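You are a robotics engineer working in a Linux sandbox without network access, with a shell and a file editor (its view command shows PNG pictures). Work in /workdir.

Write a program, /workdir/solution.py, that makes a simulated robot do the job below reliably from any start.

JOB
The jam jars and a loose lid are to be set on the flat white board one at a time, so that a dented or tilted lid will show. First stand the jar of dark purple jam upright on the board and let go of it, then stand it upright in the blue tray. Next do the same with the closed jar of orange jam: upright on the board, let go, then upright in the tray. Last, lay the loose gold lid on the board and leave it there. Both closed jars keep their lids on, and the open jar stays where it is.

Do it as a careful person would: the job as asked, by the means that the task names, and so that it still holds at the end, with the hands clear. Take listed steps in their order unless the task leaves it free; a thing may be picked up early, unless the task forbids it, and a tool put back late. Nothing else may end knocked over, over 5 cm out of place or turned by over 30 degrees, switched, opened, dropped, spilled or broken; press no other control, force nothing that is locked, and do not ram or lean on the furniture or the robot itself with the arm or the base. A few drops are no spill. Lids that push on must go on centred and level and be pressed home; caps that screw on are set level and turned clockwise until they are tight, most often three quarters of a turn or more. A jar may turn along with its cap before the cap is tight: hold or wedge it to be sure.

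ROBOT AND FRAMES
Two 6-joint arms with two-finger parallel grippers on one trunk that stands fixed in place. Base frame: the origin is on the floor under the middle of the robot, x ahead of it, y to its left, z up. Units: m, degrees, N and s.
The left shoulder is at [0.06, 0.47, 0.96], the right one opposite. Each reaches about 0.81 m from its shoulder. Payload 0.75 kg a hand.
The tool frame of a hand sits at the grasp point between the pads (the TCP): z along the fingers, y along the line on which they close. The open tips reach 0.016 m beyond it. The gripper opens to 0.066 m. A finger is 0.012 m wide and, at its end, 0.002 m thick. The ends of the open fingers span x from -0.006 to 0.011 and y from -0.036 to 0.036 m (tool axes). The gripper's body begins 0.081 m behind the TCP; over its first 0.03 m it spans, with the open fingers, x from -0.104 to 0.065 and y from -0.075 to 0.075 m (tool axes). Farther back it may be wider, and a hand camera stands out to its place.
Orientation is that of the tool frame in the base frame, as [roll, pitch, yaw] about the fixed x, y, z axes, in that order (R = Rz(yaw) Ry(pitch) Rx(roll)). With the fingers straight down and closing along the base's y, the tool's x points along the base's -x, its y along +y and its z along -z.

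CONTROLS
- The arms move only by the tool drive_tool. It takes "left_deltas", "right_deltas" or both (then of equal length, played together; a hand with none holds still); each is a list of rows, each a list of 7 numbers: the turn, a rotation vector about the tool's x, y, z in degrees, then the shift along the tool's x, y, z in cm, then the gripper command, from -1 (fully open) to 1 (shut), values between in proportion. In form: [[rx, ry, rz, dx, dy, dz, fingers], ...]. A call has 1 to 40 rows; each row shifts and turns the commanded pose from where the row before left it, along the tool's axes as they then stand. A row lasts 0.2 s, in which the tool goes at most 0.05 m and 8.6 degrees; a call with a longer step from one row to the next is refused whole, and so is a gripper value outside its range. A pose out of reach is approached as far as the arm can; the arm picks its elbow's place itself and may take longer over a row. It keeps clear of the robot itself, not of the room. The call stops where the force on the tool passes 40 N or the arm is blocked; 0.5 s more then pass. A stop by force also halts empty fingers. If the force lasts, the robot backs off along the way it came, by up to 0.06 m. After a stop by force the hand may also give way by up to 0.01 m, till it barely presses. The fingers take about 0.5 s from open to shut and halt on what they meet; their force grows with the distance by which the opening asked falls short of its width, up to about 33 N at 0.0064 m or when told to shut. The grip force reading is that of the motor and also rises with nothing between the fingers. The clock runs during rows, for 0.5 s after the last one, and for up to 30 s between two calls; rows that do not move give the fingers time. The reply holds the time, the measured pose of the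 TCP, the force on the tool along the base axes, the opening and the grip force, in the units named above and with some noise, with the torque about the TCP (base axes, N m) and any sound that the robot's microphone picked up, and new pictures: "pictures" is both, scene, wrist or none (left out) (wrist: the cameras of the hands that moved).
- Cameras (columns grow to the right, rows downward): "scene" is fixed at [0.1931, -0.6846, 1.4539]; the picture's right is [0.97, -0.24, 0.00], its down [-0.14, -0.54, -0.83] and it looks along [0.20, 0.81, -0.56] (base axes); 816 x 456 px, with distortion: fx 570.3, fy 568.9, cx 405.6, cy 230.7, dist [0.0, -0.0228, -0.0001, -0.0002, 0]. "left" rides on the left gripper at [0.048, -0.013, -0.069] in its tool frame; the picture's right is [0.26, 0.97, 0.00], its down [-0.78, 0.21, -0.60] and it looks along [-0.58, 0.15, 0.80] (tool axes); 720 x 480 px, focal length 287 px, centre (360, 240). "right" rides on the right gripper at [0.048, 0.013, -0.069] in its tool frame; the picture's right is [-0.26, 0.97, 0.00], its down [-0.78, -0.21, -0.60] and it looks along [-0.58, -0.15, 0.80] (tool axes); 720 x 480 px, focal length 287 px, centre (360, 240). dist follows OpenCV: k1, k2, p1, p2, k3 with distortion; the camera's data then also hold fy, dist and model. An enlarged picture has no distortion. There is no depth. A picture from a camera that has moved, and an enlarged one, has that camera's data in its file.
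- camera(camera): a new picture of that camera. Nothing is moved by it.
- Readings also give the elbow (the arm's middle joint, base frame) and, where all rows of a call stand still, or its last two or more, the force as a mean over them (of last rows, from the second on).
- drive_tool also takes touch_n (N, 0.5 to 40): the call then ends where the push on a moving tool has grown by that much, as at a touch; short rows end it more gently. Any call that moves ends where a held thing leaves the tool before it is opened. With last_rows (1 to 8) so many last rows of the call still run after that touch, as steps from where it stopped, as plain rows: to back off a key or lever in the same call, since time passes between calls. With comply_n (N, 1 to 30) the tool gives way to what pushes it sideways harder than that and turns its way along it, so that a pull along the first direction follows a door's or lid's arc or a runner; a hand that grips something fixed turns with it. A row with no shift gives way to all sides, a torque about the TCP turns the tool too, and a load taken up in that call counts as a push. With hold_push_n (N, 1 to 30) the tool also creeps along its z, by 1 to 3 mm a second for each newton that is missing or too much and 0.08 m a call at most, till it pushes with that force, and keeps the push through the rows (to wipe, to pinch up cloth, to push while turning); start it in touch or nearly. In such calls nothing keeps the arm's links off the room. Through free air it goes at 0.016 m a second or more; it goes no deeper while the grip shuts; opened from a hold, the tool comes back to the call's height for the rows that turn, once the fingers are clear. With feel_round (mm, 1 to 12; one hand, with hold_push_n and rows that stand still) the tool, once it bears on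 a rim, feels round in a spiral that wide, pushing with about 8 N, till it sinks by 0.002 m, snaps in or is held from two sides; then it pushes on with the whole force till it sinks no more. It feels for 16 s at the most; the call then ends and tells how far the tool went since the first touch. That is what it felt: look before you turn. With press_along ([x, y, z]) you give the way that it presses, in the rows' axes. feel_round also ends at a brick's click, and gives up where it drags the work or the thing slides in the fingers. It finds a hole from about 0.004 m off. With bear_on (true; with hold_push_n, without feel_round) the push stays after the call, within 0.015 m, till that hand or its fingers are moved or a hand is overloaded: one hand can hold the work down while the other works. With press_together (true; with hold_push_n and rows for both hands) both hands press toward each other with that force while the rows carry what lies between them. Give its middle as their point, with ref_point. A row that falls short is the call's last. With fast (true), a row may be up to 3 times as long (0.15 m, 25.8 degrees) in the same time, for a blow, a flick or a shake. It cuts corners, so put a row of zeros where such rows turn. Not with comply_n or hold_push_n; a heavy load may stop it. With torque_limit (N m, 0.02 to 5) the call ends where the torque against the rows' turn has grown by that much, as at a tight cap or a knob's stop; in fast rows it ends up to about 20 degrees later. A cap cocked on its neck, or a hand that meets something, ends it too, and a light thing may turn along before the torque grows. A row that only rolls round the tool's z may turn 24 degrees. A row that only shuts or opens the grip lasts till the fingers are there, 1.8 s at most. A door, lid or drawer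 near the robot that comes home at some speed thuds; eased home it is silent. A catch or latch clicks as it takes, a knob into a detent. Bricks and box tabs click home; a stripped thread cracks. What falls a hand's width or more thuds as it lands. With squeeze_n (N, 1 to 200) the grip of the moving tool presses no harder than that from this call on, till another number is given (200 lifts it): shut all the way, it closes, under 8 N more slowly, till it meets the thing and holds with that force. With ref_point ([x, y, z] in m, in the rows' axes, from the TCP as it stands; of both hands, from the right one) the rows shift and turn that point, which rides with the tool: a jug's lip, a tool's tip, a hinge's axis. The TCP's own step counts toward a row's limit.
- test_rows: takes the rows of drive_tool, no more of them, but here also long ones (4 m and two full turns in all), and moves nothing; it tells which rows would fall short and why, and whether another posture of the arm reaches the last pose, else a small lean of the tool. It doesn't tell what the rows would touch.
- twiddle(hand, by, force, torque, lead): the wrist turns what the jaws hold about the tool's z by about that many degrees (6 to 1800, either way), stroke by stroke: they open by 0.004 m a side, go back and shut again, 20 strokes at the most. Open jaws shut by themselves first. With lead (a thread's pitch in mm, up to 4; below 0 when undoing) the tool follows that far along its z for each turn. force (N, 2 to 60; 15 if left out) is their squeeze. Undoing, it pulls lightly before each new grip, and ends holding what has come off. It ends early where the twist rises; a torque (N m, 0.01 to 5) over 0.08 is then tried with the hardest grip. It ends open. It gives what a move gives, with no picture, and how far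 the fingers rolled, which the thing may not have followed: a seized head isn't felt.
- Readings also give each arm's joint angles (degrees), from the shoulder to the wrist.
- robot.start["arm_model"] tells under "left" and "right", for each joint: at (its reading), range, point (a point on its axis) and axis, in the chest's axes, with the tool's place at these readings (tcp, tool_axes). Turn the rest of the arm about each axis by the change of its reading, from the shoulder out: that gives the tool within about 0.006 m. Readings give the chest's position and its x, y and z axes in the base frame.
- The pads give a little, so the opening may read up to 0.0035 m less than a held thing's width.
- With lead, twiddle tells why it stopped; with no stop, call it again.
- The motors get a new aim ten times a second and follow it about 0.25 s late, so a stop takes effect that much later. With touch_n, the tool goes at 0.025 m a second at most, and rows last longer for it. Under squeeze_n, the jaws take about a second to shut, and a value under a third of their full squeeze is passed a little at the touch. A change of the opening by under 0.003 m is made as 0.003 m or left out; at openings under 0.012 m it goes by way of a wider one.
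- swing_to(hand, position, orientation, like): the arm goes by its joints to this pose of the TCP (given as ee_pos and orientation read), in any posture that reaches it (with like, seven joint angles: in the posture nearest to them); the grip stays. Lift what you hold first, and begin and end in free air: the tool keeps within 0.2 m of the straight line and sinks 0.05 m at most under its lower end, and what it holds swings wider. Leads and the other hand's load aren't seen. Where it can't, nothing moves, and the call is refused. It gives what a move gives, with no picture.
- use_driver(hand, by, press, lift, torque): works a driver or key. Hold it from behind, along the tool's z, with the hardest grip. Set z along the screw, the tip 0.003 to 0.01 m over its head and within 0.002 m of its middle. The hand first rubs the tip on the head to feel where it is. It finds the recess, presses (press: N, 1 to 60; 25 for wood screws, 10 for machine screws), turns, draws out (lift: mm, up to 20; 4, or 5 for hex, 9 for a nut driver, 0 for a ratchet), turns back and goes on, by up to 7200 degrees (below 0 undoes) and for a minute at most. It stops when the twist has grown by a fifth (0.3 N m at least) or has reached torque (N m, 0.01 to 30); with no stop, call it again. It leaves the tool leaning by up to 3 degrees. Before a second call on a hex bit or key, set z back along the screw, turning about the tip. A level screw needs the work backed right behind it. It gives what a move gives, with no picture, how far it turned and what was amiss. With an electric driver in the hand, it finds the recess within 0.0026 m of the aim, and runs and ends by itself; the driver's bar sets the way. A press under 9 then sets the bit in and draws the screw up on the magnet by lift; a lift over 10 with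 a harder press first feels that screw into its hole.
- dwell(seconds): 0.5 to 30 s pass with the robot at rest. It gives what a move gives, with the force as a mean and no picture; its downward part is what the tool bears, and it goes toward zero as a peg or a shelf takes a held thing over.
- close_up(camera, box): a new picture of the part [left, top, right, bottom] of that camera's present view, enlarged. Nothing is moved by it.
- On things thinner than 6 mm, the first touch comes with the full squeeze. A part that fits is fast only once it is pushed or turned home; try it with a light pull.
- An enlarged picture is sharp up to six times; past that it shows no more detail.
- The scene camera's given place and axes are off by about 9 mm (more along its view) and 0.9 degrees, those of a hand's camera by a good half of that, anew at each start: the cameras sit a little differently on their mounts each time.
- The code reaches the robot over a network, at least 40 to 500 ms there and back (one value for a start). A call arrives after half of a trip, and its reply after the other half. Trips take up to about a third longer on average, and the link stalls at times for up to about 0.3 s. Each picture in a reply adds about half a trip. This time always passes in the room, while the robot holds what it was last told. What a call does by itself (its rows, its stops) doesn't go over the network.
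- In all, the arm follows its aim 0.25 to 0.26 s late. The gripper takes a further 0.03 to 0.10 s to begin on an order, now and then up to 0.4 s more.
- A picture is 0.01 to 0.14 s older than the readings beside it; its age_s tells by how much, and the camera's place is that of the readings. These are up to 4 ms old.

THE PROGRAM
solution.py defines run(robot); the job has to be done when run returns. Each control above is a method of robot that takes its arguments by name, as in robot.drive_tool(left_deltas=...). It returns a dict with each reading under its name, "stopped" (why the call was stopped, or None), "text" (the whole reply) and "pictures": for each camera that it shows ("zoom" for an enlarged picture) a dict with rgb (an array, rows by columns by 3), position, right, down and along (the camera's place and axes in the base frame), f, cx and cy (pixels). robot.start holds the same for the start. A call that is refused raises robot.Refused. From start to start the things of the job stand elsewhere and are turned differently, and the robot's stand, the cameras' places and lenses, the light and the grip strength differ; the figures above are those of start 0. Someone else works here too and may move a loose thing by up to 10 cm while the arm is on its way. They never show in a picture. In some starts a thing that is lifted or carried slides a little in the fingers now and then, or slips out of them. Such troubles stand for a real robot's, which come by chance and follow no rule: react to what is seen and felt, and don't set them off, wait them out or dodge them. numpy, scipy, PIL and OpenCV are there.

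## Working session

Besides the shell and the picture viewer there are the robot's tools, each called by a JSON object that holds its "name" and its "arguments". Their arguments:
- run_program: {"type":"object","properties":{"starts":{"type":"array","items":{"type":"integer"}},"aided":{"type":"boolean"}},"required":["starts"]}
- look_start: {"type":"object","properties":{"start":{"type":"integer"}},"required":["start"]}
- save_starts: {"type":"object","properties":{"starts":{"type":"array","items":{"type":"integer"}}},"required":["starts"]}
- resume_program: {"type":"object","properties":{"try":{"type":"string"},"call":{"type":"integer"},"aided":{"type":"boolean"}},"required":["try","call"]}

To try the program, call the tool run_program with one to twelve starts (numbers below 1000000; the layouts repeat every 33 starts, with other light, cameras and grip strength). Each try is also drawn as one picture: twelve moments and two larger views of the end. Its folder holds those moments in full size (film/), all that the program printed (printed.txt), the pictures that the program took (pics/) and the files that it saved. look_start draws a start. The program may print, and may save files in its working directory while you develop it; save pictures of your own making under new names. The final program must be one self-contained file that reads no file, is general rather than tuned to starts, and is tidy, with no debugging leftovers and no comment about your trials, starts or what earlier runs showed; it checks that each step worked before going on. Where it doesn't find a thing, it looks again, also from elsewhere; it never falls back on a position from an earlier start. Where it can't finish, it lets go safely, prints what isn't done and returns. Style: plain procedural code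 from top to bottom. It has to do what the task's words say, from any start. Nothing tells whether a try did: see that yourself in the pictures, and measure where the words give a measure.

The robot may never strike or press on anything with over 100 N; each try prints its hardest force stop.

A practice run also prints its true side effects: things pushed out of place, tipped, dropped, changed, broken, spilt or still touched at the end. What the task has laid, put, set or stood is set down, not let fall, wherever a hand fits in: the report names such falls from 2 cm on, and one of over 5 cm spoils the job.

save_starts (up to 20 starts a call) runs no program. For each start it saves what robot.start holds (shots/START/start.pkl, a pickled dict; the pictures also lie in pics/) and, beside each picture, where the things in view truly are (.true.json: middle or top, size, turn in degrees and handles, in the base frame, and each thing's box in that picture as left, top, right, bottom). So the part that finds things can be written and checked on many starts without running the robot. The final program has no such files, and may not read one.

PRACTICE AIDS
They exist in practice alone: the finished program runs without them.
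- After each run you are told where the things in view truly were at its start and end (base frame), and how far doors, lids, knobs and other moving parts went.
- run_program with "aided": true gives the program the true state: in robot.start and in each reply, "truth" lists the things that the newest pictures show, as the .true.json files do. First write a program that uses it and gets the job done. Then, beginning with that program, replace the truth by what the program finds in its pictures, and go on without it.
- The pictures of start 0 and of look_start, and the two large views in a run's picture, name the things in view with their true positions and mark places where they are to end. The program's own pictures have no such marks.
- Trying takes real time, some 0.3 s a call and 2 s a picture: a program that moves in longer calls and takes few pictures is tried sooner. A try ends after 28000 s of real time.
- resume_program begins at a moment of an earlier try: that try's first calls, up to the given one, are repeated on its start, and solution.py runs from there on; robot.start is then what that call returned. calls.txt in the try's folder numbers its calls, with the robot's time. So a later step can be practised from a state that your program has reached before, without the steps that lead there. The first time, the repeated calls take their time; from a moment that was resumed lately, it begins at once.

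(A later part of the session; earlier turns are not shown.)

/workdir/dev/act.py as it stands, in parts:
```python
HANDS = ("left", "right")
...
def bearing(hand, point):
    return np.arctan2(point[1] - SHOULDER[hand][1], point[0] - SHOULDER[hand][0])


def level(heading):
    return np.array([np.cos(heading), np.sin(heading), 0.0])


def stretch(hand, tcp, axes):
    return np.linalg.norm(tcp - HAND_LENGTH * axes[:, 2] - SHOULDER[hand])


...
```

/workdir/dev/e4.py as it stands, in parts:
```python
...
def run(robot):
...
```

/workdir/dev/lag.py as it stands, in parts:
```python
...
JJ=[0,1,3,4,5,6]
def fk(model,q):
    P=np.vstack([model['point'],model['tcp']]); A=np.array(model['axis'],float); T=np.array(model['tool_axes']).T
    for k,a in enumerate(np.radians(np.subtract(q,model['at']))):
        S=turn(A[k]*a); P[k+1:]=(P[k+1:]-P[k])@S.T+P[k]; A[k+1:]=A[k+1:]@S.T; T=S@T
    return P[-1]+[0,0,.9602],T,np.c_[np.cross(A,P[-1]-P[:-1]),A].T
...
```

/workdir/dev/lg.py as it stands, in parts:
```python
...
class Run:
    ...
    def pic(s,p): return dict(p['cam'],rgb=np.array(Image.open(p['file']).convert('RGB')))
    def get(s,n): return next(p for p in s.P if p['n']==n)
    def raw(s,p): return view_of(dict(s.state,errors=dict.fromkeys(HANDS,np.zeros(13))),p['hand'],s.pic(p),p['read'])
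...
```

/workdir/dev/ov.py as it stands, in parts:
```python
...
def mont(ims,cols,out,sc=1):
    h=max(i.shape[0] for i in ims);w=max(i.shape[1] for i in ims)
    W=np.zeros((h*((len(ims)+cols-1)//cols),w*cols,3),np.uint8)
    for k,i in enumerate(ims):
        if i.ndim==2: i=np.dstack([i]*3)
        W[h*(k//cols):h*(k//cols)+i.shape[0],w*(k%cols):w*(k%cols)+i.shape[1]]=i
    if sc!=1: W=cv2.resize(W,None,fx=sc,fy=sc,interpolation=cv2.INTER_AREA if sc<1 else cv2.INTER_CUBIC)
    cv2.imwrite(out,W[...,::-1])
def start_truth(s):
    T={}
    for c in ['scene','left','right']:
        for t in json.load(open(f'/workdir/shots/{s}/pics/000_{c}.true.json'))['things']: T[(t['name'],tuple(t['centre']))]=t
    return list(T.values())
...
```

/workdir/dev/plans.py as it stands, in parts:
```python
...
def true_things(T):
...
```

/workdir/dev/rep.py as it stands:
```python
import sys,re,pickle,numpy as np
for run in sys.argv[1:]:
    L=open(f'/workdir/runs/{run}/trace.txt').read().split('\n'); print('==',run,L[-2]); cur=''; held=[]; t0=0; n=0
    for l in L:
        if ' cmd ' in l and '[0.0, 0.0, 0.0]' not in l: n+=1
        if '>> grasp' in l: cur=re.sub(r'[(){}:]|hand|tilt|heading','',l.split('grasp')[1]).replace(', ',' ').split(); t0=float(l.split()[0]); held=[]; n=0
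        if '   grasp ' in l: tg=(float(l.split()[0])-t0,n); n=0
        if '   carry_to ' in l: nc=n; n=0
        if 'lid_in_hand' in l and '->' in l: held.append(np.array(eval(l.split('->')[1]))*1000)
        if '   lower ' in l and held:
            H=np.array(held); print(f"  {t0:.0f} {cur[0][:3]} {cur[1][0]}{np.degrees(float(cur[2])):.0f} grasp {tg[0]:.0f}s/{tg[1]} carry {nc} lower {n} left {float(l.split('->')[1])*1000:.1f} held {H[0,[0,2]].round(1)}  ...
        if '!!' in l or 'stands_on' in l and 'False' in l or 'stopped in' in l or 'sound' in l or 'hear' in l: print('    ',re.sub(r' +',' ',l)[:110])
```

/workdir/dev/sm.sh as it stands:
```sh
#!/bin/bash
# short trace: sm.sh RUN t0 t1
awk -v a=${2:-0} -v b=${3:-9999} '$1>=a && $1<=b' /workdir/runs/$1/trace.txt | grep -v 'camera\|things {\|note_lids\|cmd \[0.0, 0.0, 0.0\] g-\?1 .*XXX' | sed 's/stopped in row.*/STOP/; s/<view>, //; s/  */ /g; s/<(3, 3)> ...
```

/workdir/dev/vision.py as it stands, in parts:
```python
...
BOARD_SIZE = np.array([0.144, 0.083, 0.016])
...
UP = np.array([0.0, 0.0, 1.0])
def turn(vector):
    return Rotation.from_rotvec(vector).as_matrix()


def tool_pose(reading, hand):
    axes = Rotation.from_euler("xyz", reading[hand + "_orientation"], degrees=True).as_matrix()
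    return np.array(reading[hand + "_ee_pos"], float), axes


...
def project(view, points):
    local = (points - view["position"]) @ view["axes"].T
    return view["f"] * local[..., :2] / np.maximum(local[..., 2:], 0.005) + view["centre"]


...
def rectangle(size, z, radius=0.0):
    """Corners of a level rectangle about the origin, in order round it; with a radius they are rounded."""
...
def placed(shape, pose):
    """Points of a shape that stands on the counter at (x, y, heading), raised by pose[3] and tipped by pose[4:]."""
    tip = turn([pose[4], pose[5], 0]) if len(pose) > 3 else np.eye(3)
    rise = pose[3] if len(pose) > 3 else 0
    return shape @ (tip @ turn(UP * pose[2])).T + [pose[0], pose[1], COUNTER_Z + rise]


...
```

View /workdir/m.png

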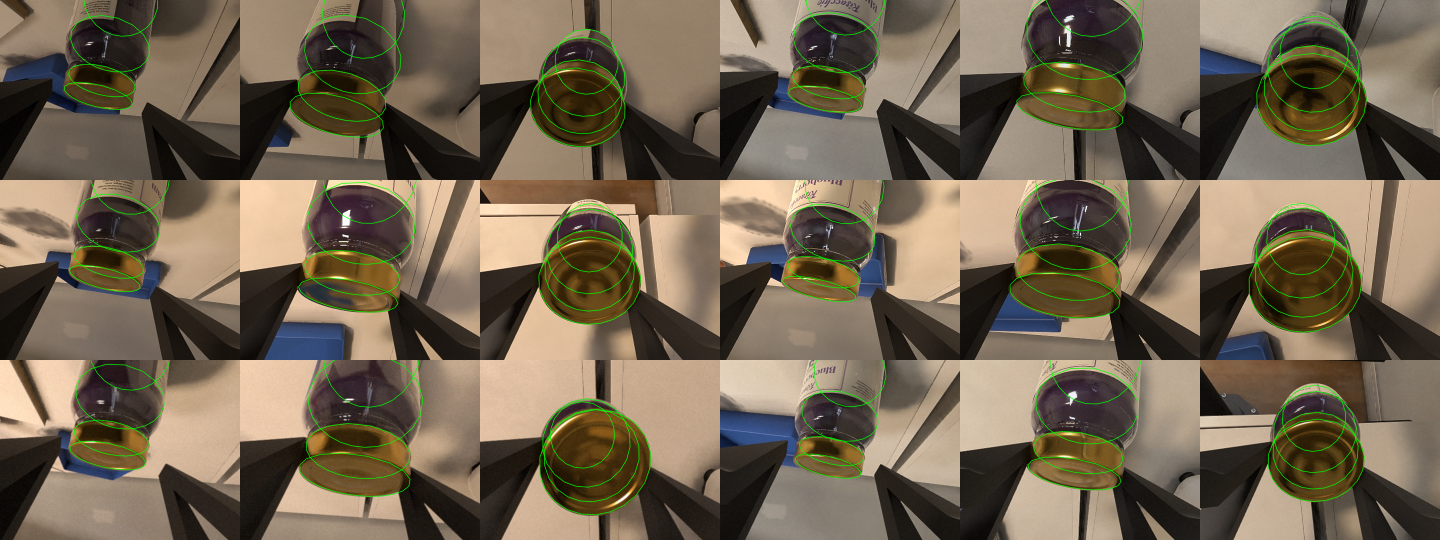

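```bash
cd /workdir; python3 dev/rep.py 008_start35 | cut -c1-150 | head -12; t=$(grep "stopped in" runs/008_start35/trace.txt | head -1 | cut -d' ' -f1); W=170 dev/sm.sh 008_start35 $(python3 -c "print($t-8)") $(python3 -c "print($t+62)") | grep -v 'goal_in_view\|cmd \[-\?0.0,-\?0.0,-\?0.0\]\|nearest_lid\|TRUTH'; python3 dev/plans.py 2 4 12 16 18 11 3 7 14
```

```text
== 008_start35 1284.6 cpu 78
  101 pur l28 grasp 20s/6 carry 6 lower 9 left 0.1 held [4.2 4.1] drift [-0.9  1.8] max 1.8
  177 pur l56 grasp 34s/12 carry 7 lower 14 left 3.0 held [-3.6 10.1] drift [-0.1 -1. ] max 3.5
  278 ora l52 grasp 27s/9 carry 7 lower 9 left 0.0 held [-1.3  5.2] drift [ 0.7 -0.6] max 0.7
     439.1 #331 r cmd [-1.9, -4.6, 15.7] g1 at [0.4521, 0.083, 0.9777] F [-1.8, 0.1, -0.9] q [36, 74, 60, 17] gap 0
     443.7 #333 r cmd [-0.9, 0.9, 27.5] g1 at [0.4522, 0.08, 0.9729] F [-0.4, 0.3, 0.6] q [36, 75, 60, 17] gap 0.05
     446.4 !! carry_to Trouble('the right hand did not get where it should')
     446.4 !! deliver Trouble('the right hand did not get where it should')
  373 ora r64 grasp 58s/23 carry 8 lower 11 left -0.2 held [-2.2 10.2] drift [ 0.6 -0.4] max 0.6
     544.3 #407 r cmd [-3.1, -1.2, 16.3] g1 at [0.4529, 0.0846, 0.9649] F [1.7, 1.9, -0.6] q [37, 74, 64, 16] gap 0
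     571.3 #424 r cmd [-0.0, -0.8, 11.7] g1 at [0.4781, 0.0685, 0.985] F [1.1, 2.7, -0.7] q [35, 73, 49, 13] gap 0.
  496 ora r64 grasp 40s/14 carry 26 lower 9 left 13.4 held [-1.2  8.2] drift [12.5  5.5] max 12.5
431.7 lid_in_hand (,right,orange,1.1170) -> [-0.0022,-0.0,0.0102]
435.2 #329 r cmd [2.7,5.0,44.6] g1 at [0.4507,0.0792,0.9668] F [3.0,2.9,-15.6] q [36,75,60,17] gap 0.0588 33.3 
437.6 #330 r cmd [1.7,1.3,32.0] g1 at [0.4528,0.082,0.9761] F [16.6,18.3,-22.6] q [36,74,58,17] gap 0.0588 33.1 
439.1 #331 r cmd [-1.9,-4.6,15.7] g1 at [0.4521,0.083,0.9777] F [-1.8,0.1,-0.9] q [36,74,60,17] gap 0.0588 33.2 STOP
441.1 #332 r cmd [0.7,-4.2,28.3] g1 at [0.4521,0.08,0.9711] F [17.9,19.8,-11.8] q [36,74,58,18] gap 0.0588 32.5 
443.7 #333 r cmd [-0.9,0.9,27.5] g1 at [0.4522,0.08,0.9729] F [-0.4,0.3,0.6] q [36,75,60,17] gap 0.0588 32.7 STOP
446.4 #334 r cmd [-0.2,1.8,37.4] g1 at [0.4504,0.0803,0.9727] F [8.1,7.9,-10.4] q [36,74,59,18] gap 0.0588 33.1 
446.4 !! carry_to Trouble('the right hand did not get where it should')
446.4 !! deliver Trouble('the right hand did not get where it should')
446.4 >> recover (,orange,{hand:right,tilt:1.1170,heading:1.1765})
446.4 >> carry_to (,orange,{hand:right,tilt:1.1170,heading:1.1765},[0.451,0.0913,0.955],1.1765)
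447.5 lid_in_hand (,right,orange,1.1170) -> [-0.0021,0.0,0.0103]
449.6 #337 r cmd [0.2,-2.6,-5.1] g1 at [0.4515,0.0803,0.9724] F [16.8,18.8,-13.0] q [35,76,71,16] gap 0.0588 32.9 
450.7 lid_in_hand (,right,orange,1.1170) -> [-0.0017,-0.0,0.0105]
452.8 #340 r cmd [1.5,0.6,5.1] g1 at [0.454,0.0779,0.9713] F [10.8,9.7,-15.4] q [35,76,70,15] gap 0.0588 33.0 
453.9 lid_in_hand (,right,orange,1.1170) -> [-0.0016,0.0,0.0098]
453.9 carry_to -> ([0.4473,0.0825,0.9578],)
453.9 >> lower (,right,[0.4473,0.0825,0.9578],)
456.9 #343 r cmd [-3.3,3.2,-15.5] g1 at [0.4514,0.0812,0.9761] F [1.0,0.7,-7.1] q [35,76,74,15] gap 0.0588 32.7 
458.6 #344 r cmd [2.1,-1.5,-7.6] g1 at [0.4511,0.0809,0.9757] F [1.6,1.7,-4.3] q [35,76,74,16] gap 0.0588 32.9 
460.0 #345 r cmd [2.5,-0.9,-5.5] g1 at [0.4525,0.079,0.9734] F [-10.5,-11.4,-1.6] q [35,76,71,15] gap 0.0588 33.2 
461.7 #346 r cmd [-0.8,1.7,-5.2] g1 at [0.4535,0.0799,0.974] F [-6.8,-5.3,0.2] q [35,76,74,15] gap 0.0588 32.3 
463.2 #347 r cmd [-2.1,0.6,-6.0] g1 at [0.453,0.0801,0.9686] F [-6.9,-7.8,0.3] q [36,76,74,15] gap 0.0588 33.0 
464.7 #348 r cmd [-1.6,-0.4,-5.6] g1 at [0.4515,0.0813,0.9652] F [-2.8,-3.9,-0.9] q [36,77,74,15] gap 0.0588 33.0 
466.3 #349 r cmd [1.9,-2.8,-6.0] g1 at [0.4517,0.0812,0.9616] F [1.3,4.0,-1.1] q [36,77,77,15] gap 0.0588 33.4 
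467.7 #350 r cmd [-0.4,0.5,-2.9] g1 at [0.4519,0.0805,0.9603] F [2.7,2.0,2.7] q [36,77,79,15] gap 0.0588 33.3 
468.8 #351 r cmd [-0.6,0.4,-3.2] g1 at [0.4518,0.0806,0.9603] F [0.6,-0.8,2.6] q [36,77,79,15] gap 0.0588 33.1 
470.0 #352 r cmd [0.0,0.1,-2.4] g1 at [0.4517,0.0809,0.9602] F [-1.0,-2.0,4.8] q [36,77,80,15] gap 0.0588 32.8 
471.1 #353 r cmd [0.1,0.1,7.7] g1 at [0.4519,0.0806,0.9603] F [-2.2,0.3,1.6] q [36,77,76,15] gap 0.0588 32.7 
471.1 lower -> -0.0002
475.0 #355 r cmd [-0.1,1.5,43.6] g-1 at [0.4505,0.0803,0.9779] F [0.3,0.2,-7.7] q [35,75,61,17] gap 0.0661 0.0 
476.5 #356 r cmd [-0.4,1.4,13.2] g-1 at [0.4498,0.0825,0.9918] F [3.2,4.7,-5.8] q [34,74,63,17] gap 0.0661 0.1 
478.2 #357 r cmd [-18.5,-50.4,12.0] g-1 at [0.4319,0.035,1.0123] F [13.5,15.5,-3.6] q [24,88,73,17] gap 0.0661 0.1 
478.2 recover -> None
478.2 >> search (,orange)
483.4 #362 r cmd [0.4,2.1,37.2] g-1 at [0.4308,0.0336,1.0424] F [-1.9,0.4,-8.3] q [22,86,59,19] gap 0.0661 0.0 
486.9 #363 r cmd [-173.2,-170.1,290.1] g-1 at [0.2692,-0.3049,1.1909] F [0.0,0.9,-10.3] q [-19,84,-6,105] gap 0.0661 0.1 
488.0 #364 r cmd [2.5,15.0,-8.7] g-1 at [0.2681,-0.2967,1.1891] F [-8.6,-5.9,-14.8] q [-17,83,-4,106] gap 0.0661 0.1 
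489.8 #365 l cmd [-110.6,28.3,1.4] g-1 at [0.258,0.2793,1.1527] F [8.0,-4.1,6.3] q [-36,111,0,70] gap 0.0661 0.0 
490.9 search -> None
490.9 plan_transfer (,orange,tray) -> {hand:right,tilt:1.1170,heading:1.1718}
490.9 >> watch_goal (,tray,{hand:right,tilt:1.1170,heading:1.1718})
493.9 #368 l cmd [125.7,-17.8,11.6] g-1 at [0.3749,0.2507,1.1569] F [-8.4,4.6,-6.3] q [-20,101,0,57] gap 0.0661 0.1 
495.1 #369 l cmd [-6.4,10.0,6.7] g-1 at [0.3741,0.2579,1.1603] F [8.2,-7.0,8.2] q [-21,103,0,56] gap 0.0661 0.0 
496.2 watch_goal -> None
496.2 plan_transfer (,orange,tray) -> {hand:right,tilt:1.1170,heading:1.1718}
496.2 plan_transfer (,orange,tray) -> {hand:right,tilt:1.1170,heading:1.1718}
496.2 >> grasp (,orange,{hand:right,tilt:1.1170,heading:1.1718})
500.9 #372 r cmd [-11.0,366.5,-27.8] g-1 at [0.413,0.0206,1.0228] F [-11.6,-12.2,1.1] q [20,91,62,21] gap 0.0661 0.0 
2 l28 408/34,0>491/41,-0 h30 | l56 395/1,14>517/12,-0 h54 | l52 524/18,-0>408/8,13 h30 | r64 519/4,15>548/8,-14 h54 | r44 324/-3,-12>550/25,0 h30
4 l28 361/32,0>403/36,0 h30 | l40 358/20,-0>504/29,-0 h54 | l52 518/17,0>319/3,15 h30 | l48 333/10,14>517/23,12 h54 | l40 549/28,-0>321/5,11 h30
12 l28 354/32,-0>394/36,-0 h30 | l44 334/14,0>516/26,0 h54 | l28 499/40,-0>394/36,-0 h30 | l56 295/-3,16>520/13,13 h54 | l40 549/28,-0>311/4,11 h30
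16 l40 358/18,0>503/30,0 h30 | l56 453/6,14>526/13,-0 h54 | r32 429/31,-0>509/39,-0 h30 | l56 453/6,14>529/14,0 h54 | r28 353/19,-0>492/34,-0 h30
18 l28 431/35,-0>451/38,-0 h30 | l52 367/5,14>511/16,0 h54 | r56 404/-0,14>512/12,0 h30 | r60 505/7,14>543/11,-0 h54 | r36 351/10,9>553/34,0 h30
11 l28 368/33,0>477/40,0 h30 | l48 403/12,-0>515/22,-0 h54 | l44 508/25,-0>418/18,-0 h30 | l48 403/12,-0>520/22,0 h54 | r44 352/-1,-12>559/27,0 h30
3 l28 348/32,0>444/38,-0 h30 | l44 384/16,-0>521/27,0 h54 | l40 511/30,-0>399/22,-0 h30 | l56 347/-2,-15>515/12,13 h54 | r32 323/12,-0>533/35,0 h30
7 l28 395/33,0>402/36,-0 h30 | l32 387/31,-0>491/36,0 h54 | r56 428/2,-14>519/14,0 h30 | l44 342/14,0>513/26,-0 h54 | l40 549/28,-0>320/5,11 h30
14 l28 415/34,-0>420/37,0 h30 | l36 390/27,0>505/34,-0 h54 | l40 520/31,0>375/21,-0 h30 | l56 322/-3,-16>528/16,26 h70 | r36 342/9,-10>541/32,-0 h30
5.556612491607666
```

```bash
cd /workdir; cat > /tmp/d.py <<'E'
import sys; sys.path.insert(0,'/workdir/dev')
from lg import *
import pickle,glob
for d in sorted(glob.glob('/workdir/runs/00[78]_start*')):
    L=pickle.load(open(d+'/log.pkl','rb'))['log']; out=[]
    for h in HANDS:
        prev=None; B={}
        for e in L:
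            if e[0]!='move' or e[1]!=h: continue
            r=e[3]; p,T=tool_pose(r,h); q=np.array(r[h+'_joint angles']); F=np.array(r[h+'_force'])
            if prev is not None and .052<r[h+'_finger_gap']<.064 and np.abs(e[4][:,:6]).sum()>0 and p[2]>.93:
                dq=q-prev; s=stretch(h,p,T); 
                if s>.47:
                    key=('in' if dq[3]>.3 else 'out' if dq[3]<-.3 else '-')+('U' if dq[1]<-.15 else 'D' if dq[1]>.15 else '-')
                    f=40 if r['stopped'] and 'left the' not in r['stopped'] else np.linalg.norm(F)
                    if f>B.get(key,(0,))[0]: B[key]=(f,s)
            prev=q
        out.append(h[0]+' '+' '.join(f"{k}:{v[0]:.0f}@{v[1]*1000:.0f}" for k,v in sorted(B.items()) if v[0]>22))
    print(d[-11:].strip('/s'),' | '.join(out))
E
python3 /tmp/d.py; cat dev/torq.py
```

```text
007_start11 l --:22@512 -U:28@518 inU:27@496 outD:26@522 | r 
007_start12 l outD:28@529 | r 
007_start2 l -D:22@515 inU:29@523 outD:23@501 | r 
007_start3 l inU:25@477 outD:26@531 | r 
007_start4 l -U:40@522 inU:27@485 outD:26@519 | r 
007_start6 l inU:28@491 outD:28@520 | r 
007_start7 l outD:28@528 | r -D:23@516 outD:26@515
007_start9 l  | r 
008_start10 l outD:25@509 | r -U:23@481 outD:26@521
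008_start13 l inU:25@472 outD:26@513 | r 
008_start14 l inU:25@470 outD:26@526 | r 
008_start15 l -U:23@502 inU:25@473 outD:26@511 | r 
008_start16 l outD:26@529 | r 
008_start18 l  | r 
008_start35 l --:40@547 in-:31@546 inU:26@497 outD:26@527 outU:40@547 | r --:40@517 -U:31@554 in-:40@544 inU:40@543 out-:40@554 outD:29@556 outU:24@553
008_start5 l  | r 
008_start8 l inU:23@484 outD:24@512 | r 
008_start9 l outD:26@536 | r 
import sys; sys.path.insert(0,'/workdir/dev')
from lag import *
def torques(run):
    D=pickle.load(open(f'/workdir/runs/{run}/log.pkl','rb')); arms=D['state']['arms']; out={}
    for h in HANDS:
        L=[]; q0=None
        for e in D['log']:
            if e[0]!='move' or e[1]!=h: continue
            rd=e[3]; q=np.array(rd[h+'_joint angles']); J=fk(arms[h],q)[2]; t=J.T@np.r_[rd[h+'_force'],rd[h+'_moment']]
            if q0 is not None: L.append(np.r_[e[2],0.05<rd[h+'_finger_gap']<0.064,t[JJ],(q-q0)[JJ],np.linalg.norm(rd[h+'_force']),stretch(h,*tool_pose(rd,h)),bool(rd['stopped']),rd[h+'_grasp_force']>25])
            q0=q
        out[h]=np.array(L)
    return out
if __name__=='__main__':
  for run in sys.argv[1:]:
    s=run[-2:]+' '
    for h,L in torques(run).items():
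        s+=h[0]
        for j in(1,2):
            for held in (0,1):
                m=(L[:,17]==held)&(L[:,16]==0)&(L[:,15]>.42)
                f=lambda sg:(lambda x:f'{np.median(x):5.1f}' if len(x) else '     ')(L[m&(sg*L[:,8+j]>.5),2+j])
                s+=f' [{f(1)}{f(-1)}]'
        s+=f' F{L[:,14].max():.0f} |'
    print(s)
```

```bash
cd /workdir; cat > dev/lag2.py <<'E'
import sys; sys.path.insert(0,'/workdir/dev')
from lag import *
def lags2(run,h):
    D=pickle.load(open(f'/workdir/runs/{run}/log.pkl','rb')); m=D['state']['arms'][h]; cmd=None; out=[]; q0=None
    for e in D['log']:
        if e[0]!='move' or e[1]!=h: continue
        rd=e[3]; p,T=tool_pose(rd,h); q=np.array(rd[h+'_joint angles'])
        if cmd is None:
            s=int(run.split('start')[1]); 
            cmd=(p,T); q0=q; continue
        c,Tc=cmd
        for r in e[4]: c=c+Tc@r[3:6]/100; Tc=Tc@turn(np.radians(r[:3]))
        cmd=(p,T) if rd['stopped'] else (c,Tc)
        J=fk(m,q)[2][:,JJ]; lag=np.degrees(np.linalg.solve(J,np.r_[cmd[0]-p,Rotation.from_matrix(cmd[1]@T.T).as_rotvec()]))
        F=np.array(rd[h+'_force']); o=level(bearing(h,p-.2*T[:,2])); tq=J.T@np.r_[F,rd[h+'_moment']]
        out.append(dict(n=e[2],lag=lag,dq=(q-q0)[JJ],F=np.array([F@o,F@np.cross(UP,o),F[2]]),M=np.array(rd[h+'_moment']),tq=tq,s=stretch(h,p,T),held=.052<rd[h+'_finger_gap']<.064,stop=bool(rd['stopped']),moved=np.abs(e[4][:,:6]).sum()>0,q=q)); q0=q
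    return out
if __name__=='__main__':
    for o in lags2(sys.argv[1],sys.argv[2]):
        if int(sys.argv[3])<=o['n']<=int(sys.argv[4]) and o['moved']: print(o['n'],'H' if o['held'] else ' ',f"{o['s']*1000:.0f}",'lag',o['lag'][1:5].round(1),'dq',o['dq'][1:3].round(1),'F',o['F'].round(0),'tq',o['tq'][1:5].round(1),'STOP'*o['stop'])
E
python3 dev/lag2.py 008_start35 right 329 346;python3 dev/lag2.py 008_start35 right 405 450
```

```text
329 H 514 lag [-2.6 -0.4 -0.3 -0.4] dq [-0.3 -2.7] F [  4.  -0. -16.] tq [10.5  6.2 -0.6  0.5] 
330 H 518 lag [-5.1  0.8  2.6 -0.9] dq [-0.1 -1.2] F [ 25.  -1. -23.] tq [15.8  5.6 -0.8 -0.7] 
331 H 517 lag [-0.  0.  0.  0.] dq [0. 0.] F [-1.  1. -1.] tq [0.5 0.5 0.1 0.1] STOP
332 H 516 lag [-3.2  0.7  2.3 -0.6] dq [0.  0.7] F [ 27.  -1. -12.] tq [ 8.4  0.2 -0.1 -1.4] 
333 H 515 lag [-0.  0.  0.  0.] dq [-0.1  0.2] F [-0.  0.  1.] tq [-0.5 -0.4 -0.1 -0.2] STOP
334 H 516 lag [-3.  -0.   1.9 -0.6] dq [-0.1 -0.2] F [ 11.  -1. -10.] tq [ 7.3  2.7 -0.5 -0.1] 
337 H 511 lag [-3.1  0.8  2.6 -0.8] dq [-0.1  1.9] F [ 25.  -1. -13.] tq [ 9.2  1.1 -0.2 -1.2] 
340 H 510 lag [-3.2  0.1  2.2 -0.1] dq [-0.1  0. ] F [ 14.  -2. -15.] tq [10.7  4.3 -0.4 -0.4] 
343 H 510 lag [-1.5 -0.1  1.2  0.3] dq [-0.1  0. ] F [ 1. -0. -7.] tq [ 4.8  3.  -0.3 -0.1] 
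344 H 510 lag [-0.8 -0.3 -0.3 -0.1] dq [0. 0.] F [ 2. -0. -4.] tq [ 3.1  1.6 -0.1  0.2] 
345 H 510 lag [-0.3 -0.4  1.5 -0.5] dq [0. 0.] F [-15.   1.  -2.] tq [ 1.   3.9 -0.3  1.6] 
346 H 510 lag [ 0.2 -0.4  1.7 -0.1] dq [0.2 0. ] F [-8.  2.  0.] tq [-0.2  1.6 -0.2  0.7] 
405 H 516 lag [-2.8 -0.3  1.4 -0.3] dq [-0.1 -1.6] F [ -2.  -0. -11.] tq [ 7.4  5.3 -0.5  0.6] 
406 H 516 lag [-4.8  0.4  1.5 -0.4] dq [-0.1 -0.1] F [ 18.  -0. -18.] tq [12.7  4.8 -0.5 -0.1] 
407 H 516 lag [-0.  0.  0.  0.] dq [-0.1  0. ] F [ 3. -0. -1.] tq [ 0.4 -0.3 -0.1 -0.5] STOP
408 H 516 lag [-2.6  0.2  1.9 -0.3] dq [0.  0.2] F [ 11.  -0. -11.] tq [ 7.7  2.8 -0.2 -0.1] 
409 H 516 lag [-4.5  0.4  3.1 -0.3] dq [-0.1  0. ] F [ 25.   1. -19.] tq [12.9  3.4 -0.5 -0.9] 
410 H 516 lag [-6.4  0.9  2.8 -0.4] dq [0. 0.] F [ 29.  -1. -24.] tq [16.8  5.3 -0.8 -0.9] 
415 H 514 lag [-8.4  1.9  3.2 -1.4] dq [-0.2  0.5] F [12.  1. -8.] tq [5.8 1.4 0.1 0.1] 
416 H 515 lag [-9.7  1.7  6.7 -1. ] dq [-0.8  0. ] F [  3.   2. -10.] tq [ 7.2  4.3 -0.1  1.3] 
417 H 515 lag [-10.7   2.1   7.   -1.3] dq [-0.1 -0.3] F [  8.   1. -14.] tq [ 9.5  4.8 -0.4  0.9] 
418 H 516 lag [-11.6   2.7   8.4  -1.3] dq [ 0.  -0.2] F [ 11.  -3. -17.] tq [11.9  5.8 -0.4  0.7] 
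419 H 516 lag [-12.3   3.2   9.1  -1.3] dq [-0.1  0. ] F [ 18.   1. -19.] tq [13.2  5.1 -0.5  0.2] 
420 H 516 lag [-13.    3.8   9.8  -1.9] dq [-0.1 -0.1] F [ 27.  -1. -22.] tq [15.7  5.2 -0.4 -0. ] 
423 H 518 lag [-14.5   4.4  10.1  -1.7] dq [-0.1 -0.8] F [ 23.   1. -24.] tq [16.5  6.5 -0.6  0.6] 
424 H 519 lag [-0.  0.  0.  0.] dq [-0.1 -0.1] F [ 3.  1. -1.] tq [ 0.4 -0.3 -0.1 -0.2] STOP
425 H 519 lag [-1.9  0.2  1.4 -0.3] dq [0. 0.] F [18. -1. -8.] tq [ 6.5  0.9 -0.2 -0.2] 
426 H 518 lag [-2.8  0.3  2.1 -0.2] dq [0.  0.1] F [ 21.  -2. -12.] tq [ 8.8  1.7 -0.2 -0.7] 
427 H 518 lag [-3.8  0.2  1.4  0. ] dq [-0.1  0.1] F [ 27.  -2. -13.] tq [10.   1.4 -0.3 -0.8] 
430 H 519 lag [-4.  -0.3 -0.4 -0.6] dq [-0.2 -0.5] F [ 11.   1. -14.] tq [10.7  5.1 -0.3  1.8] 
431 H 519 lag [-4.3 -0.5  2.1 -0.3] dq [-0.1 -0.1] F [  9.  -1. -17.] tq [12.3  6.6 -0.1  2.3] 
436 H 524 lag [-1.6 -1.1  1.  -0.2] dq [-0.2 -1.7] F [-12.  -0. -13.] tq [8.3 8.  0.1 3.2] 
437 H 526 lag [-0.5 -0.9  3.4 -0.3] dq [-0.1 -0.4] F [-22.  -1.  -9.] tq [4.5 7.3 0.  3.1] 
438 H 525 lag [ 0.4 -0.3  1.5 -0.3] dq [0.4 0.2] F [5. 1. 2.] tq [-0.9 -1.4 -0.  -0.3] 
439 H 524 lag [ 0.4 -0.4  1.4 -0.1] dq [0.7 0.3] F [5. 1. 2.] tq [-0.9 -1.5  0.  -0.4] 
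444 H 532 lag [ 0.4 -1.3  1.2 -0.5] dq [ 1.5 -3.3] F [-25.  -3.  -4.] tq [1.7 5.9 0.2 2.8] 
449 H 542 lag [ 0.4 -1.3  0.2 -0.4] dq [ 2.2 -3.8] F [-25.  -4.  -4.] tq [1.6 5.5 0.2 2.9] 
```

```bash
cd /workdir; cat > /tmp/d.py <<'E'
import sys; sys.path.insert(0,'/workdir/dev')
from lag2 import *
import glob
for d in sorted(glob.glob('/workdir/runs/00[78]_start*')):
    run=d.split('/')[-1]; s=''
    for h in HANDS:
        L=[o for o in lags2(run,h) if o['moved']]; s+=' '+h[0]+': '
        e=[o for o in L[:150] if not o['held'] and o['dq'][1]<-1 and o['s']>.45]
        s+=f"empty {np.median([o['F'][2]-.0*o['F'][0] for o in e]):.0f} " if e else ''
        k=0; cnt=0
        while k<len(L) and cnt<4:
            if L[k]['held'] and not L[k-1]['held']:
                g=[o for o in L[k:k+3] if o['held']]; o=max(g,key=lambda o:o['tq'][1]); s+=f"[{o['s']*1000:.0f} q{o['q'][1]:.0f} t{o['tq'][1]:.0f} {o['F'][0]:.0f},{o['F'][2]:.0f}]"; cnt+=1
            k+=1
    print(run[-2:].replace('t',' '),s)
E
python3 /tmp/d.py
```

```text
11  l: empty -1 [362 q-5 t6 1,-16][408 q8 t8 0,-16][519 q30 t9 -4,-15][397 q7 t7 4,-13] r: empty -2 [348 q13 t2 1,-5]
12  l: empty -7 [353 q-7 t6 0,-16][339 q-8 t7 0,-18][498 q24 t8 -3,-15][300 q-10 t5 1,-13] r: empty -2 
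 2  l: empty 1 [405 q4 t7 1,-16][395 q10 t6 3,-12][524 q36 t9 2,-14] r: empty -8 
 3  l: empty -4 [343 q-8 t6 2,-16][389 q3 t7 3,-16][509 q29 t9 -1,-15][362 q2 t7 3,-15] r: empty -1 [318 q4 t5 -3,-12]
 4  l: empty -4 [358 q-6 t6 1,-17][357 q-6 t7 1,-17][522 q35 t10 -2,-16][323 q-7 t6 0,-15] r: empty -6 
 6  l: empty -0 [481 q19 t8 -2,-15][364 q1 t7 1,-15][520 q30 t10 -0,-16][375 q1 t8 3,-17] r: empty -2 [361 q13 t4 0,-8]
 7  l: empty 0 [401 q3 t6 4,-15][396 q-0 t7 1,-17][350 q-5 t7 2,-17] r: empty -2 [423 q19 t7 8,-12][358 q13 t4 -0,-9]Traceback (most recent call last):
  File "/tmp/d.py", line 7, in <module>
    L=[o for o in lags2(run,h) if o['moved']]; s+=' '+h[0]+': '
                  ~~~~~^^^^^^^
  File "/workdir/dev/lag2.py", line 4, in lags2
    D=pickle.load(open(f'/workdir/runs/{run}/log.pkl','rb')); m=D['state']['arms'][h]; cmd=None; out=[]; q0=None
                                                                ~~~~~~~~~~^^^^^^^^
KeyError: 'arms'
```

```bash
cd /workdir; sed -i 's/00\[78\]_start/008_start/' /tmp/d.py; python3 /tmp/d.py;  python3 dev/lag2.py 008_start35 left 245 275;  python3 dev/lag2.py 007_start4 left 200 330 | grep -B3 -A5 STOP
```

```text
10  l: empty -2 [379 q-0 t7 0,-18][415 q5 t7 -1,-16] r: empty -2 [481 q22 t7 9,-12][373 q1 t7 2,-16][304 q-0 t4 1,-11]
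13  l: empty -7 [304 q-18 t5 2,-17][420 q5 t7 0,-16][504 q28 t9 -3,-15][372 q-0 t8 -0,-17] r: empty 0 [353 q9 t4 -3,-10]
14  l: empty -3 [411 q6 t7 3,-16][393 q0 t7 4,-16][505 q29 t8 -2,-13][334 q-5 t6 4,-15] r: empty -3 [342 q9 t4 -2,-10]
15  l: empty -1 [283 q-24 t5 4,-18][380 q-2 t7 2,-17][501 q25 t8 -4,-14][365 q-2 t8 2,-18] r: empty -4 [333 q5 t4 -2,-11]
16  l: empty 9 [354 q-2 t7 3,-17][458 q21 t9 3,-15] r: empty 12 [414 q8 t8 1,-16]
18  l: empty 12 [423 q8 t7 -0,-16][367 q2 t6 -0,-13] r: empty 12 
35  l: empty -1 [405 q4 t7 1,-16][397 q10 t7 3,-13][524 q36 t10 2,-16][547 q44 t11 5,-16] r: empty -4 [518 q36 t16 25,-23][516 q37 t13 18,-18][553 q45 t13 8,-19][553 q45 t11 32,-15]
246 H 449 lag [-3.6  1.2 -1.6 -1.4] dq [-3.6  5.9] F [22. -2. -7.] tq [ 4.9 -2.1  0.1 -1.4] 
251 H 425 lag [-3.2  0.9 -2.8 -0.8] dq [-4.5  6.7] F [20. -1. -9.] tq [ 5.3 -1.3  0.  -1.3] 
256 H 406 lag [-3.1  1.2 -3.3 -0.7] dq [-3.4  4.9] F [ 18.   1. -10.] tq [ 5.  -1.3 -0.  -1.5] 
261 H 402 lag [-1.5  0.6 -2.1 -0.8] dq [-0.2  0.9] F [ 9. -2. -4.] tq [ 2.3 -0.6 -0.  -0.4] 
262 H 401 lag [-0.5  0.1 -1.9 -0.4] dq [0.1 0.1] F [-7.  2. -2.] tq [1.  2.8 0.3 0.8] 
263 H 401 lag [-0.4 -0.2 -2.6 -0.7] dq [0.6 0. ] F [-16.   1.  -5.] tq [2.2 6.2 0.4 1.9] 
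264 H 402 lag [-0.4  0.4 -2.4 -0.8] dq [ 0.5 -0.1] F [-2. -0.  1.] tq [-0.4  0.4  0.1  0.6] 
265 H 401 lag [-0.5  0.6 -2.2 -0.3] dq [0.1 0.3] F [ 1. -1.  1.] tq [-0.8 -0.8  0.  -0.4] 
266 H 400 lag [-0.3  0.6 -2.9 -0.1] dq [0.3 0.1] F [2. 1. 0.] tq [-0.2 -0.6  0.  -0.3] 
267 H 400 lag [-0.1  0.7 -2.1 -0.6] dq [0.1 0. ] F [-4.  1.  3.] tq [-1.7 -0.2  0.   0.3] 
268 H 400 lag [ 0.2  0.6 -0.9 -0.6] dq [0. 0.] F [-4. -1.  5.] tq [-2.1 -0.5 -0.1  0.5] 
269 H 401 lag [-0.4  0.5 -1.  -0.1] dq [ 0.  -0.3] F [-6.  1. -1.] tq [ 0.1  1.7 -0.1  0.5] 
271   414 lag [-2.1  0.4 -1.5 -0.6] dq [-2.2 -3.2] F [-0.  1. -8.] tq [4.1 3.2 0.3 0.6] 
272   375 lag [-1.6  0.9 -1.6 -0.1] dq [-10.7   9.8] F [14.  1. -2.] tq [ 1.5 -2.9 -0.3 -1.8] 
275   391 lag [-1.8  0.4 -0.9 -0.5] dq [-2.1 -4.1] F [ 1.  1. -8.] tq [3.7 3.1 0.3 0.6] 
270   501 lag [ 1.3 -2.8 -2.2  1.7] dq [ 4.1 -4.8] F [-21.   1.  -1.] tq [ 0.6  5.  -0.1  2.4] 
273   514 lag [ 1.  -2.6 -2.   1.6] dq [ 2.9 -4.2] F [-22.  -1.  -1.] tq [ 0.5  4.9 -0.   2.4] 
279 H 522 lag [-2.8 -2.5 -2.4  1.1] dq [ 0.  -2.7] F [ -2.  -0. -16.] tq [10.   6.9 -0.   2.2] 
280 H 522 lag [ 0.  0.  0. -0.] dq [-0.2  0.1] F [ 4. -0. -1.] tq [ 0.5 -0.6 -0.1 -0.6] STOP
281 H 521 lag [-2.7  0.2  0.4 -0.6] dq [-0.1  0.2] F [ 10.  -0. -11.] tq [6.9 2.3 0.1 0. ] 
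282 H 521 lag [-3.1  0.2  0.6 -0.6] dq [-1.3  0. ] F [19. -1. -8.] tq [ 6.   0.  -0.  -0.7] 
285 H 485 lag [-2.7  0.6  0.2 -1. ] dq [-7.6 12.2] F [26.  0. -7.] tq [ 5.4 -2.2 -0.  -1.6] 
288 H 449 lag [-2.8  0.5  1.5 -0.6] dq [-6.2 10.6] F [23.  1. -8.] tq [ 5.6 -1.8 -0.1 -1. ] 
291 H 410 lag [-2.2 -0.1  4.2 -0.1] dq [-7.2 10.5] F [21. -1. -8.] tq [ 5.1 -1.8 -0.  -0.9] Traceback (most recent call last):
  File "/tmp/d.py", line 7, in <module>
    L=[o for o in lags2(run,h) if o['moved']]; s+=' '+h[0]+': '
                  ~~~~~^^^^^^^
  File "/workdir/dev/lag2.py", line 4, in lags2
    D=pickle.load(open(f'/workdir/runs/{run}/log.pkl','rb')); m=D['state']['arms'][h]; cmd=None; out=[]; q0=None
                                                                ~~~~~~~~~~^^^^^^^^
KeyError: 'arms'
```

```bash
cd /workdir; cat > /tmp/e.py <<'E'
import sys; sys.path.insert(0,'/workdir/dev')
from lag2 import *
for run,h in [('007_start2','left'),('007_start3','left'),('007_start6','left'),('007_start11','left'),('008_start13','left'),('008_start14','left'),('008_start35','left'),('008_start10','right'),('008_start16','left')]:
    L=[o for o in lags2(run,h) if o['moved']]
    for k in range(1,len(L)):
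        if L[k]['held'] and not L[k-1]['held'] and L[k]['s']>.45:
            b=L[k-1]['lag']*0
            print(run[2:],h[0],f"{L[k]['s']*1000:.0f}",' | '.join(f"l{o['lag'][1]:.1f},{o['lag'][2]:.1f} d{o['dq'][1]:.1f},{o['dq'][2]:.1f} F{o['F'][0]:.0f},{o['F'][2]:.0f}"+'S'*o['stop'] for o in L[k:k+4]))
E
python3 /tmp/e.py; grep -A3 '#331 \|#280 ' runs/008_start35/calls.txt runs/007_start4/calls.txt | cut -c1-400 | head; sed -n '331,332p' runs/008_start35/calls.txt | cut -c1-600; grep '#331 \|#333 \|#407 \|#424 ' runs/008_start35/trace.txt | cut -c130-500;  grep '#280 ' runs/007_start4/trace.txt | cut -c130-500
```

```text
7_start2 l 524 l-4.2,0.7 d0.1,-2.7 F2,-14 | l-4.2,1.1 d-2.0,0.4 F28,-7 | l-4.0,1.1 d-5.9,9.6 F25,-7 | l-3.6,0.8 d-5.2,8.4 F23,-6
7_start3 l 509 l-3.7,0.1 d0.0,-2.6 F-1,-15 | l-4.1,0.4 d-1.6,-0.1 F16,-10 | l-3.8,0.7 d-6.6,10.5 F24,-6 | l-3.4,0.2 d-5.7,8.8 F22,-6
7_start6 l 481 l-4.9,-1.6 d0.0,-3.8 F-2,-15 | l-5.1,-1.2 d-1.2,-0.2 F7,-12 | l-5.0,-0.6 d-6.2,8.5 F22,-4 | l-4.6,-1.0 d-6.6,9.2 F22,-4
7_start6 l 518 l-4.1,-3.4 d0.0,-2.8 F-5,-14 | l-4.6,-3.1 d-1.2,-0.6 F-0,-16 | l-4.9,-1.2 d-6.4,10.1 F27,-5 | l-4.7,-1.8 d-6.6,10.7 F24,-6
7_start11 l 519 l-1.2,-4.6 d0.0,-3.4 F-4,-15 | l-1.6,-3.7 d-1.2,0.3 F28,-5 | l-1.7,-2.8 d-5.2,7.5 F27,-4 | l-2.0,-2.4 d-4.0,6.8 F25,-5
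8_start13 l 504 l-3.8,0.4 d-0.1,-3.4 F-3,-15 | l-4.0,1.0 d-1.4,0.4 F24,-6 | l-4.0,1.5 d-6.5,9.6 F24,-5 | l-3.5,1.1 d-6.4,9.6 F21,-6
8_start14 l 505 l-3.5,0.6 d0.0,-2.8 F-2,-13 | l-4.3,0.8 d-1.0,-0.2 F12,-11 | l-4.2,0.9 d-0.7,0.0 F14,-13 | l-3.9,1.1 d-6.6,11.4 F24,-7
8_start35 l 524 l-4.4,0.6 d0.0,-2.0 F2,-16 | l-4.4,1.1 d-2.0,-0.6 F7,-12 | l-4.2,1.6 d-5.5,10.2 F25,-7 | l-3.8,1.4 d-5.2,8.2 F23,-7
8_start35 l 547 l-5.4,0.8 d-0.1,-4.4 F5,-16 | l0.0,0.0 d-0.1,-0.1 F-2,-2S | l-4.1,0.8 d0.0,0.5 F28,-14 | l0.0,0.0 d-0.1,0.1 F1,0S
8_start10 r 481 l-2.0,-0.2 d0.0,-4.5 F9,-12 | l-1.9,0.7 d-2.4,0.0 F22,-6 | l-1.6,0.3 d0.0,0.6 F16,-8 | l-0.9,-0.4 d0.0,-0.6 F-4,-12
8_start16 l 458 l-1.4,-0.8 d-1.4,-2.7 F3,-15 | l-1.5,-0.1 d-1.8,0.0 F15,-10 | l-1.3,-0.0 d-0.1,0.3 F21,-8 | l1.1,-0.7 d-0.1,-1.8 F-14,-5
331 439.1 s drive_tool
332 441.1 s drive_tool
opped in row 3 (right hand): the force on the tool passed its limit at 40 N (the readings are from after the stop); the commanded pose is now the measured one 
ed in row 6 (right hand): the force on the tool passed its limit at 40 N (the readings are from after the stop); the commanded pose is now the measured one 
opped in row 4 (right hand): the force on the tool passed its limit at 40 N (the readings are from after the stop); the commanded pose is now the measured one 
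pped in row 3 (right hand): the arm was blocked; the commanded pose is now the measured one 
topped in row 3 (left hand): the force on the tool passed its limit at 40 N (the readings are from after the stop); the commanded pose is now the measured one 
```

```bash
cd /workdir
cat > /tmp/b.py <<'E'
import sys; sys.path.insert(0,'/workdir/dev')
from plans import *
R=Run('008_start5'); W=true_things(start_truth(5)); ims=[]
for p in R.P[:12]:
    v=R.raw(p); im=R.pic(p)['rgb'].copy(); u=project(v,placed(rectangle(BOARD_SIZE,.016),W['board'])); cv2.polylines(im,[np.int32(u)],True,(0,255,0),1); cv2.putText(im,f"{p['hand'][0]}{p['n']} {np.round(v['tcp'],2)}",(10,470),0,.9,(0,255,0),2); ims.append(im)
mont(ims,4,'/workdir/m.png',.5); print(W['board'],len(R.P))
E
python3 /tmp/b.py
```

```text
Traceback (most recent call last):
  File "/tmp/b.py", line 5, in <module>
    v=R.raw(p); im=R.pic(p)['rgb'].copy(); u=project(v,placed(rectangle(BOARD_SIZE,.016),W['board'])); cv2.polylines(im,[np.int32(u)],True,(0,255,0),1); cv2.putText(im,f"{p['hand'][0]}{p['n']} {np.round(v['tcp'],2)}",(10,470),0,.9,(0,255,0),2); ims.append(im)
  File "/workdir/dev/lg.py", line 21, in raw
    def raw(s,p): return view_of(dict(s.state,errors=dict.fromkeys(HANDS,np.zeros(13))),p['hand'],s.pic(p),p['read'])
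                         ~~~~~~~^^^^^^^^^^^^^^^^^^^^^^^^^^^^^^^^^^^^^^^^^^^^^^^^^^^^^^^^^^^^^^^^^^^^^^^^^^^^^^^^^^^^^
  File "code", line 604, in view_of
KeyError: 'mount'
```

View /workdir/m.png

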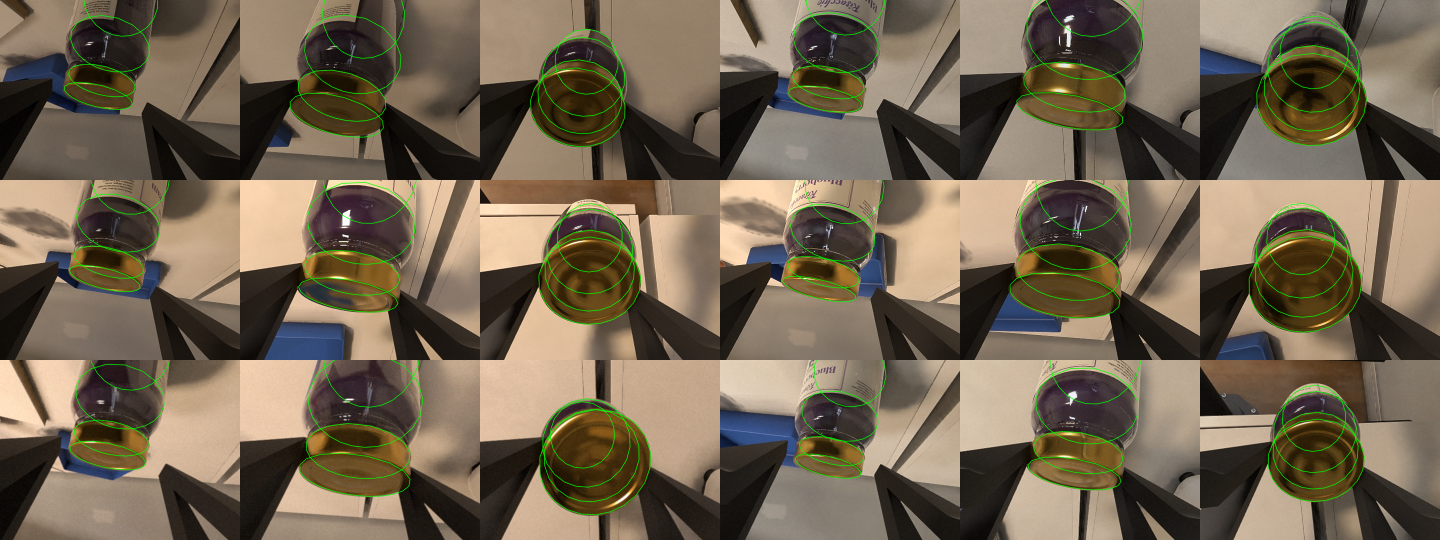

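```bash
cd /workdir; sed -i "s/^R=Run('008_start5');/R=Run('008_start5'); R.state.setdefault('mount',dict.fromkeys(HANDS,np.zeros(3)));/" /tmp/b.py; python3 /tmp/b.py
```

```text
[ 0.298      -0.029       3.05432619] 20
```

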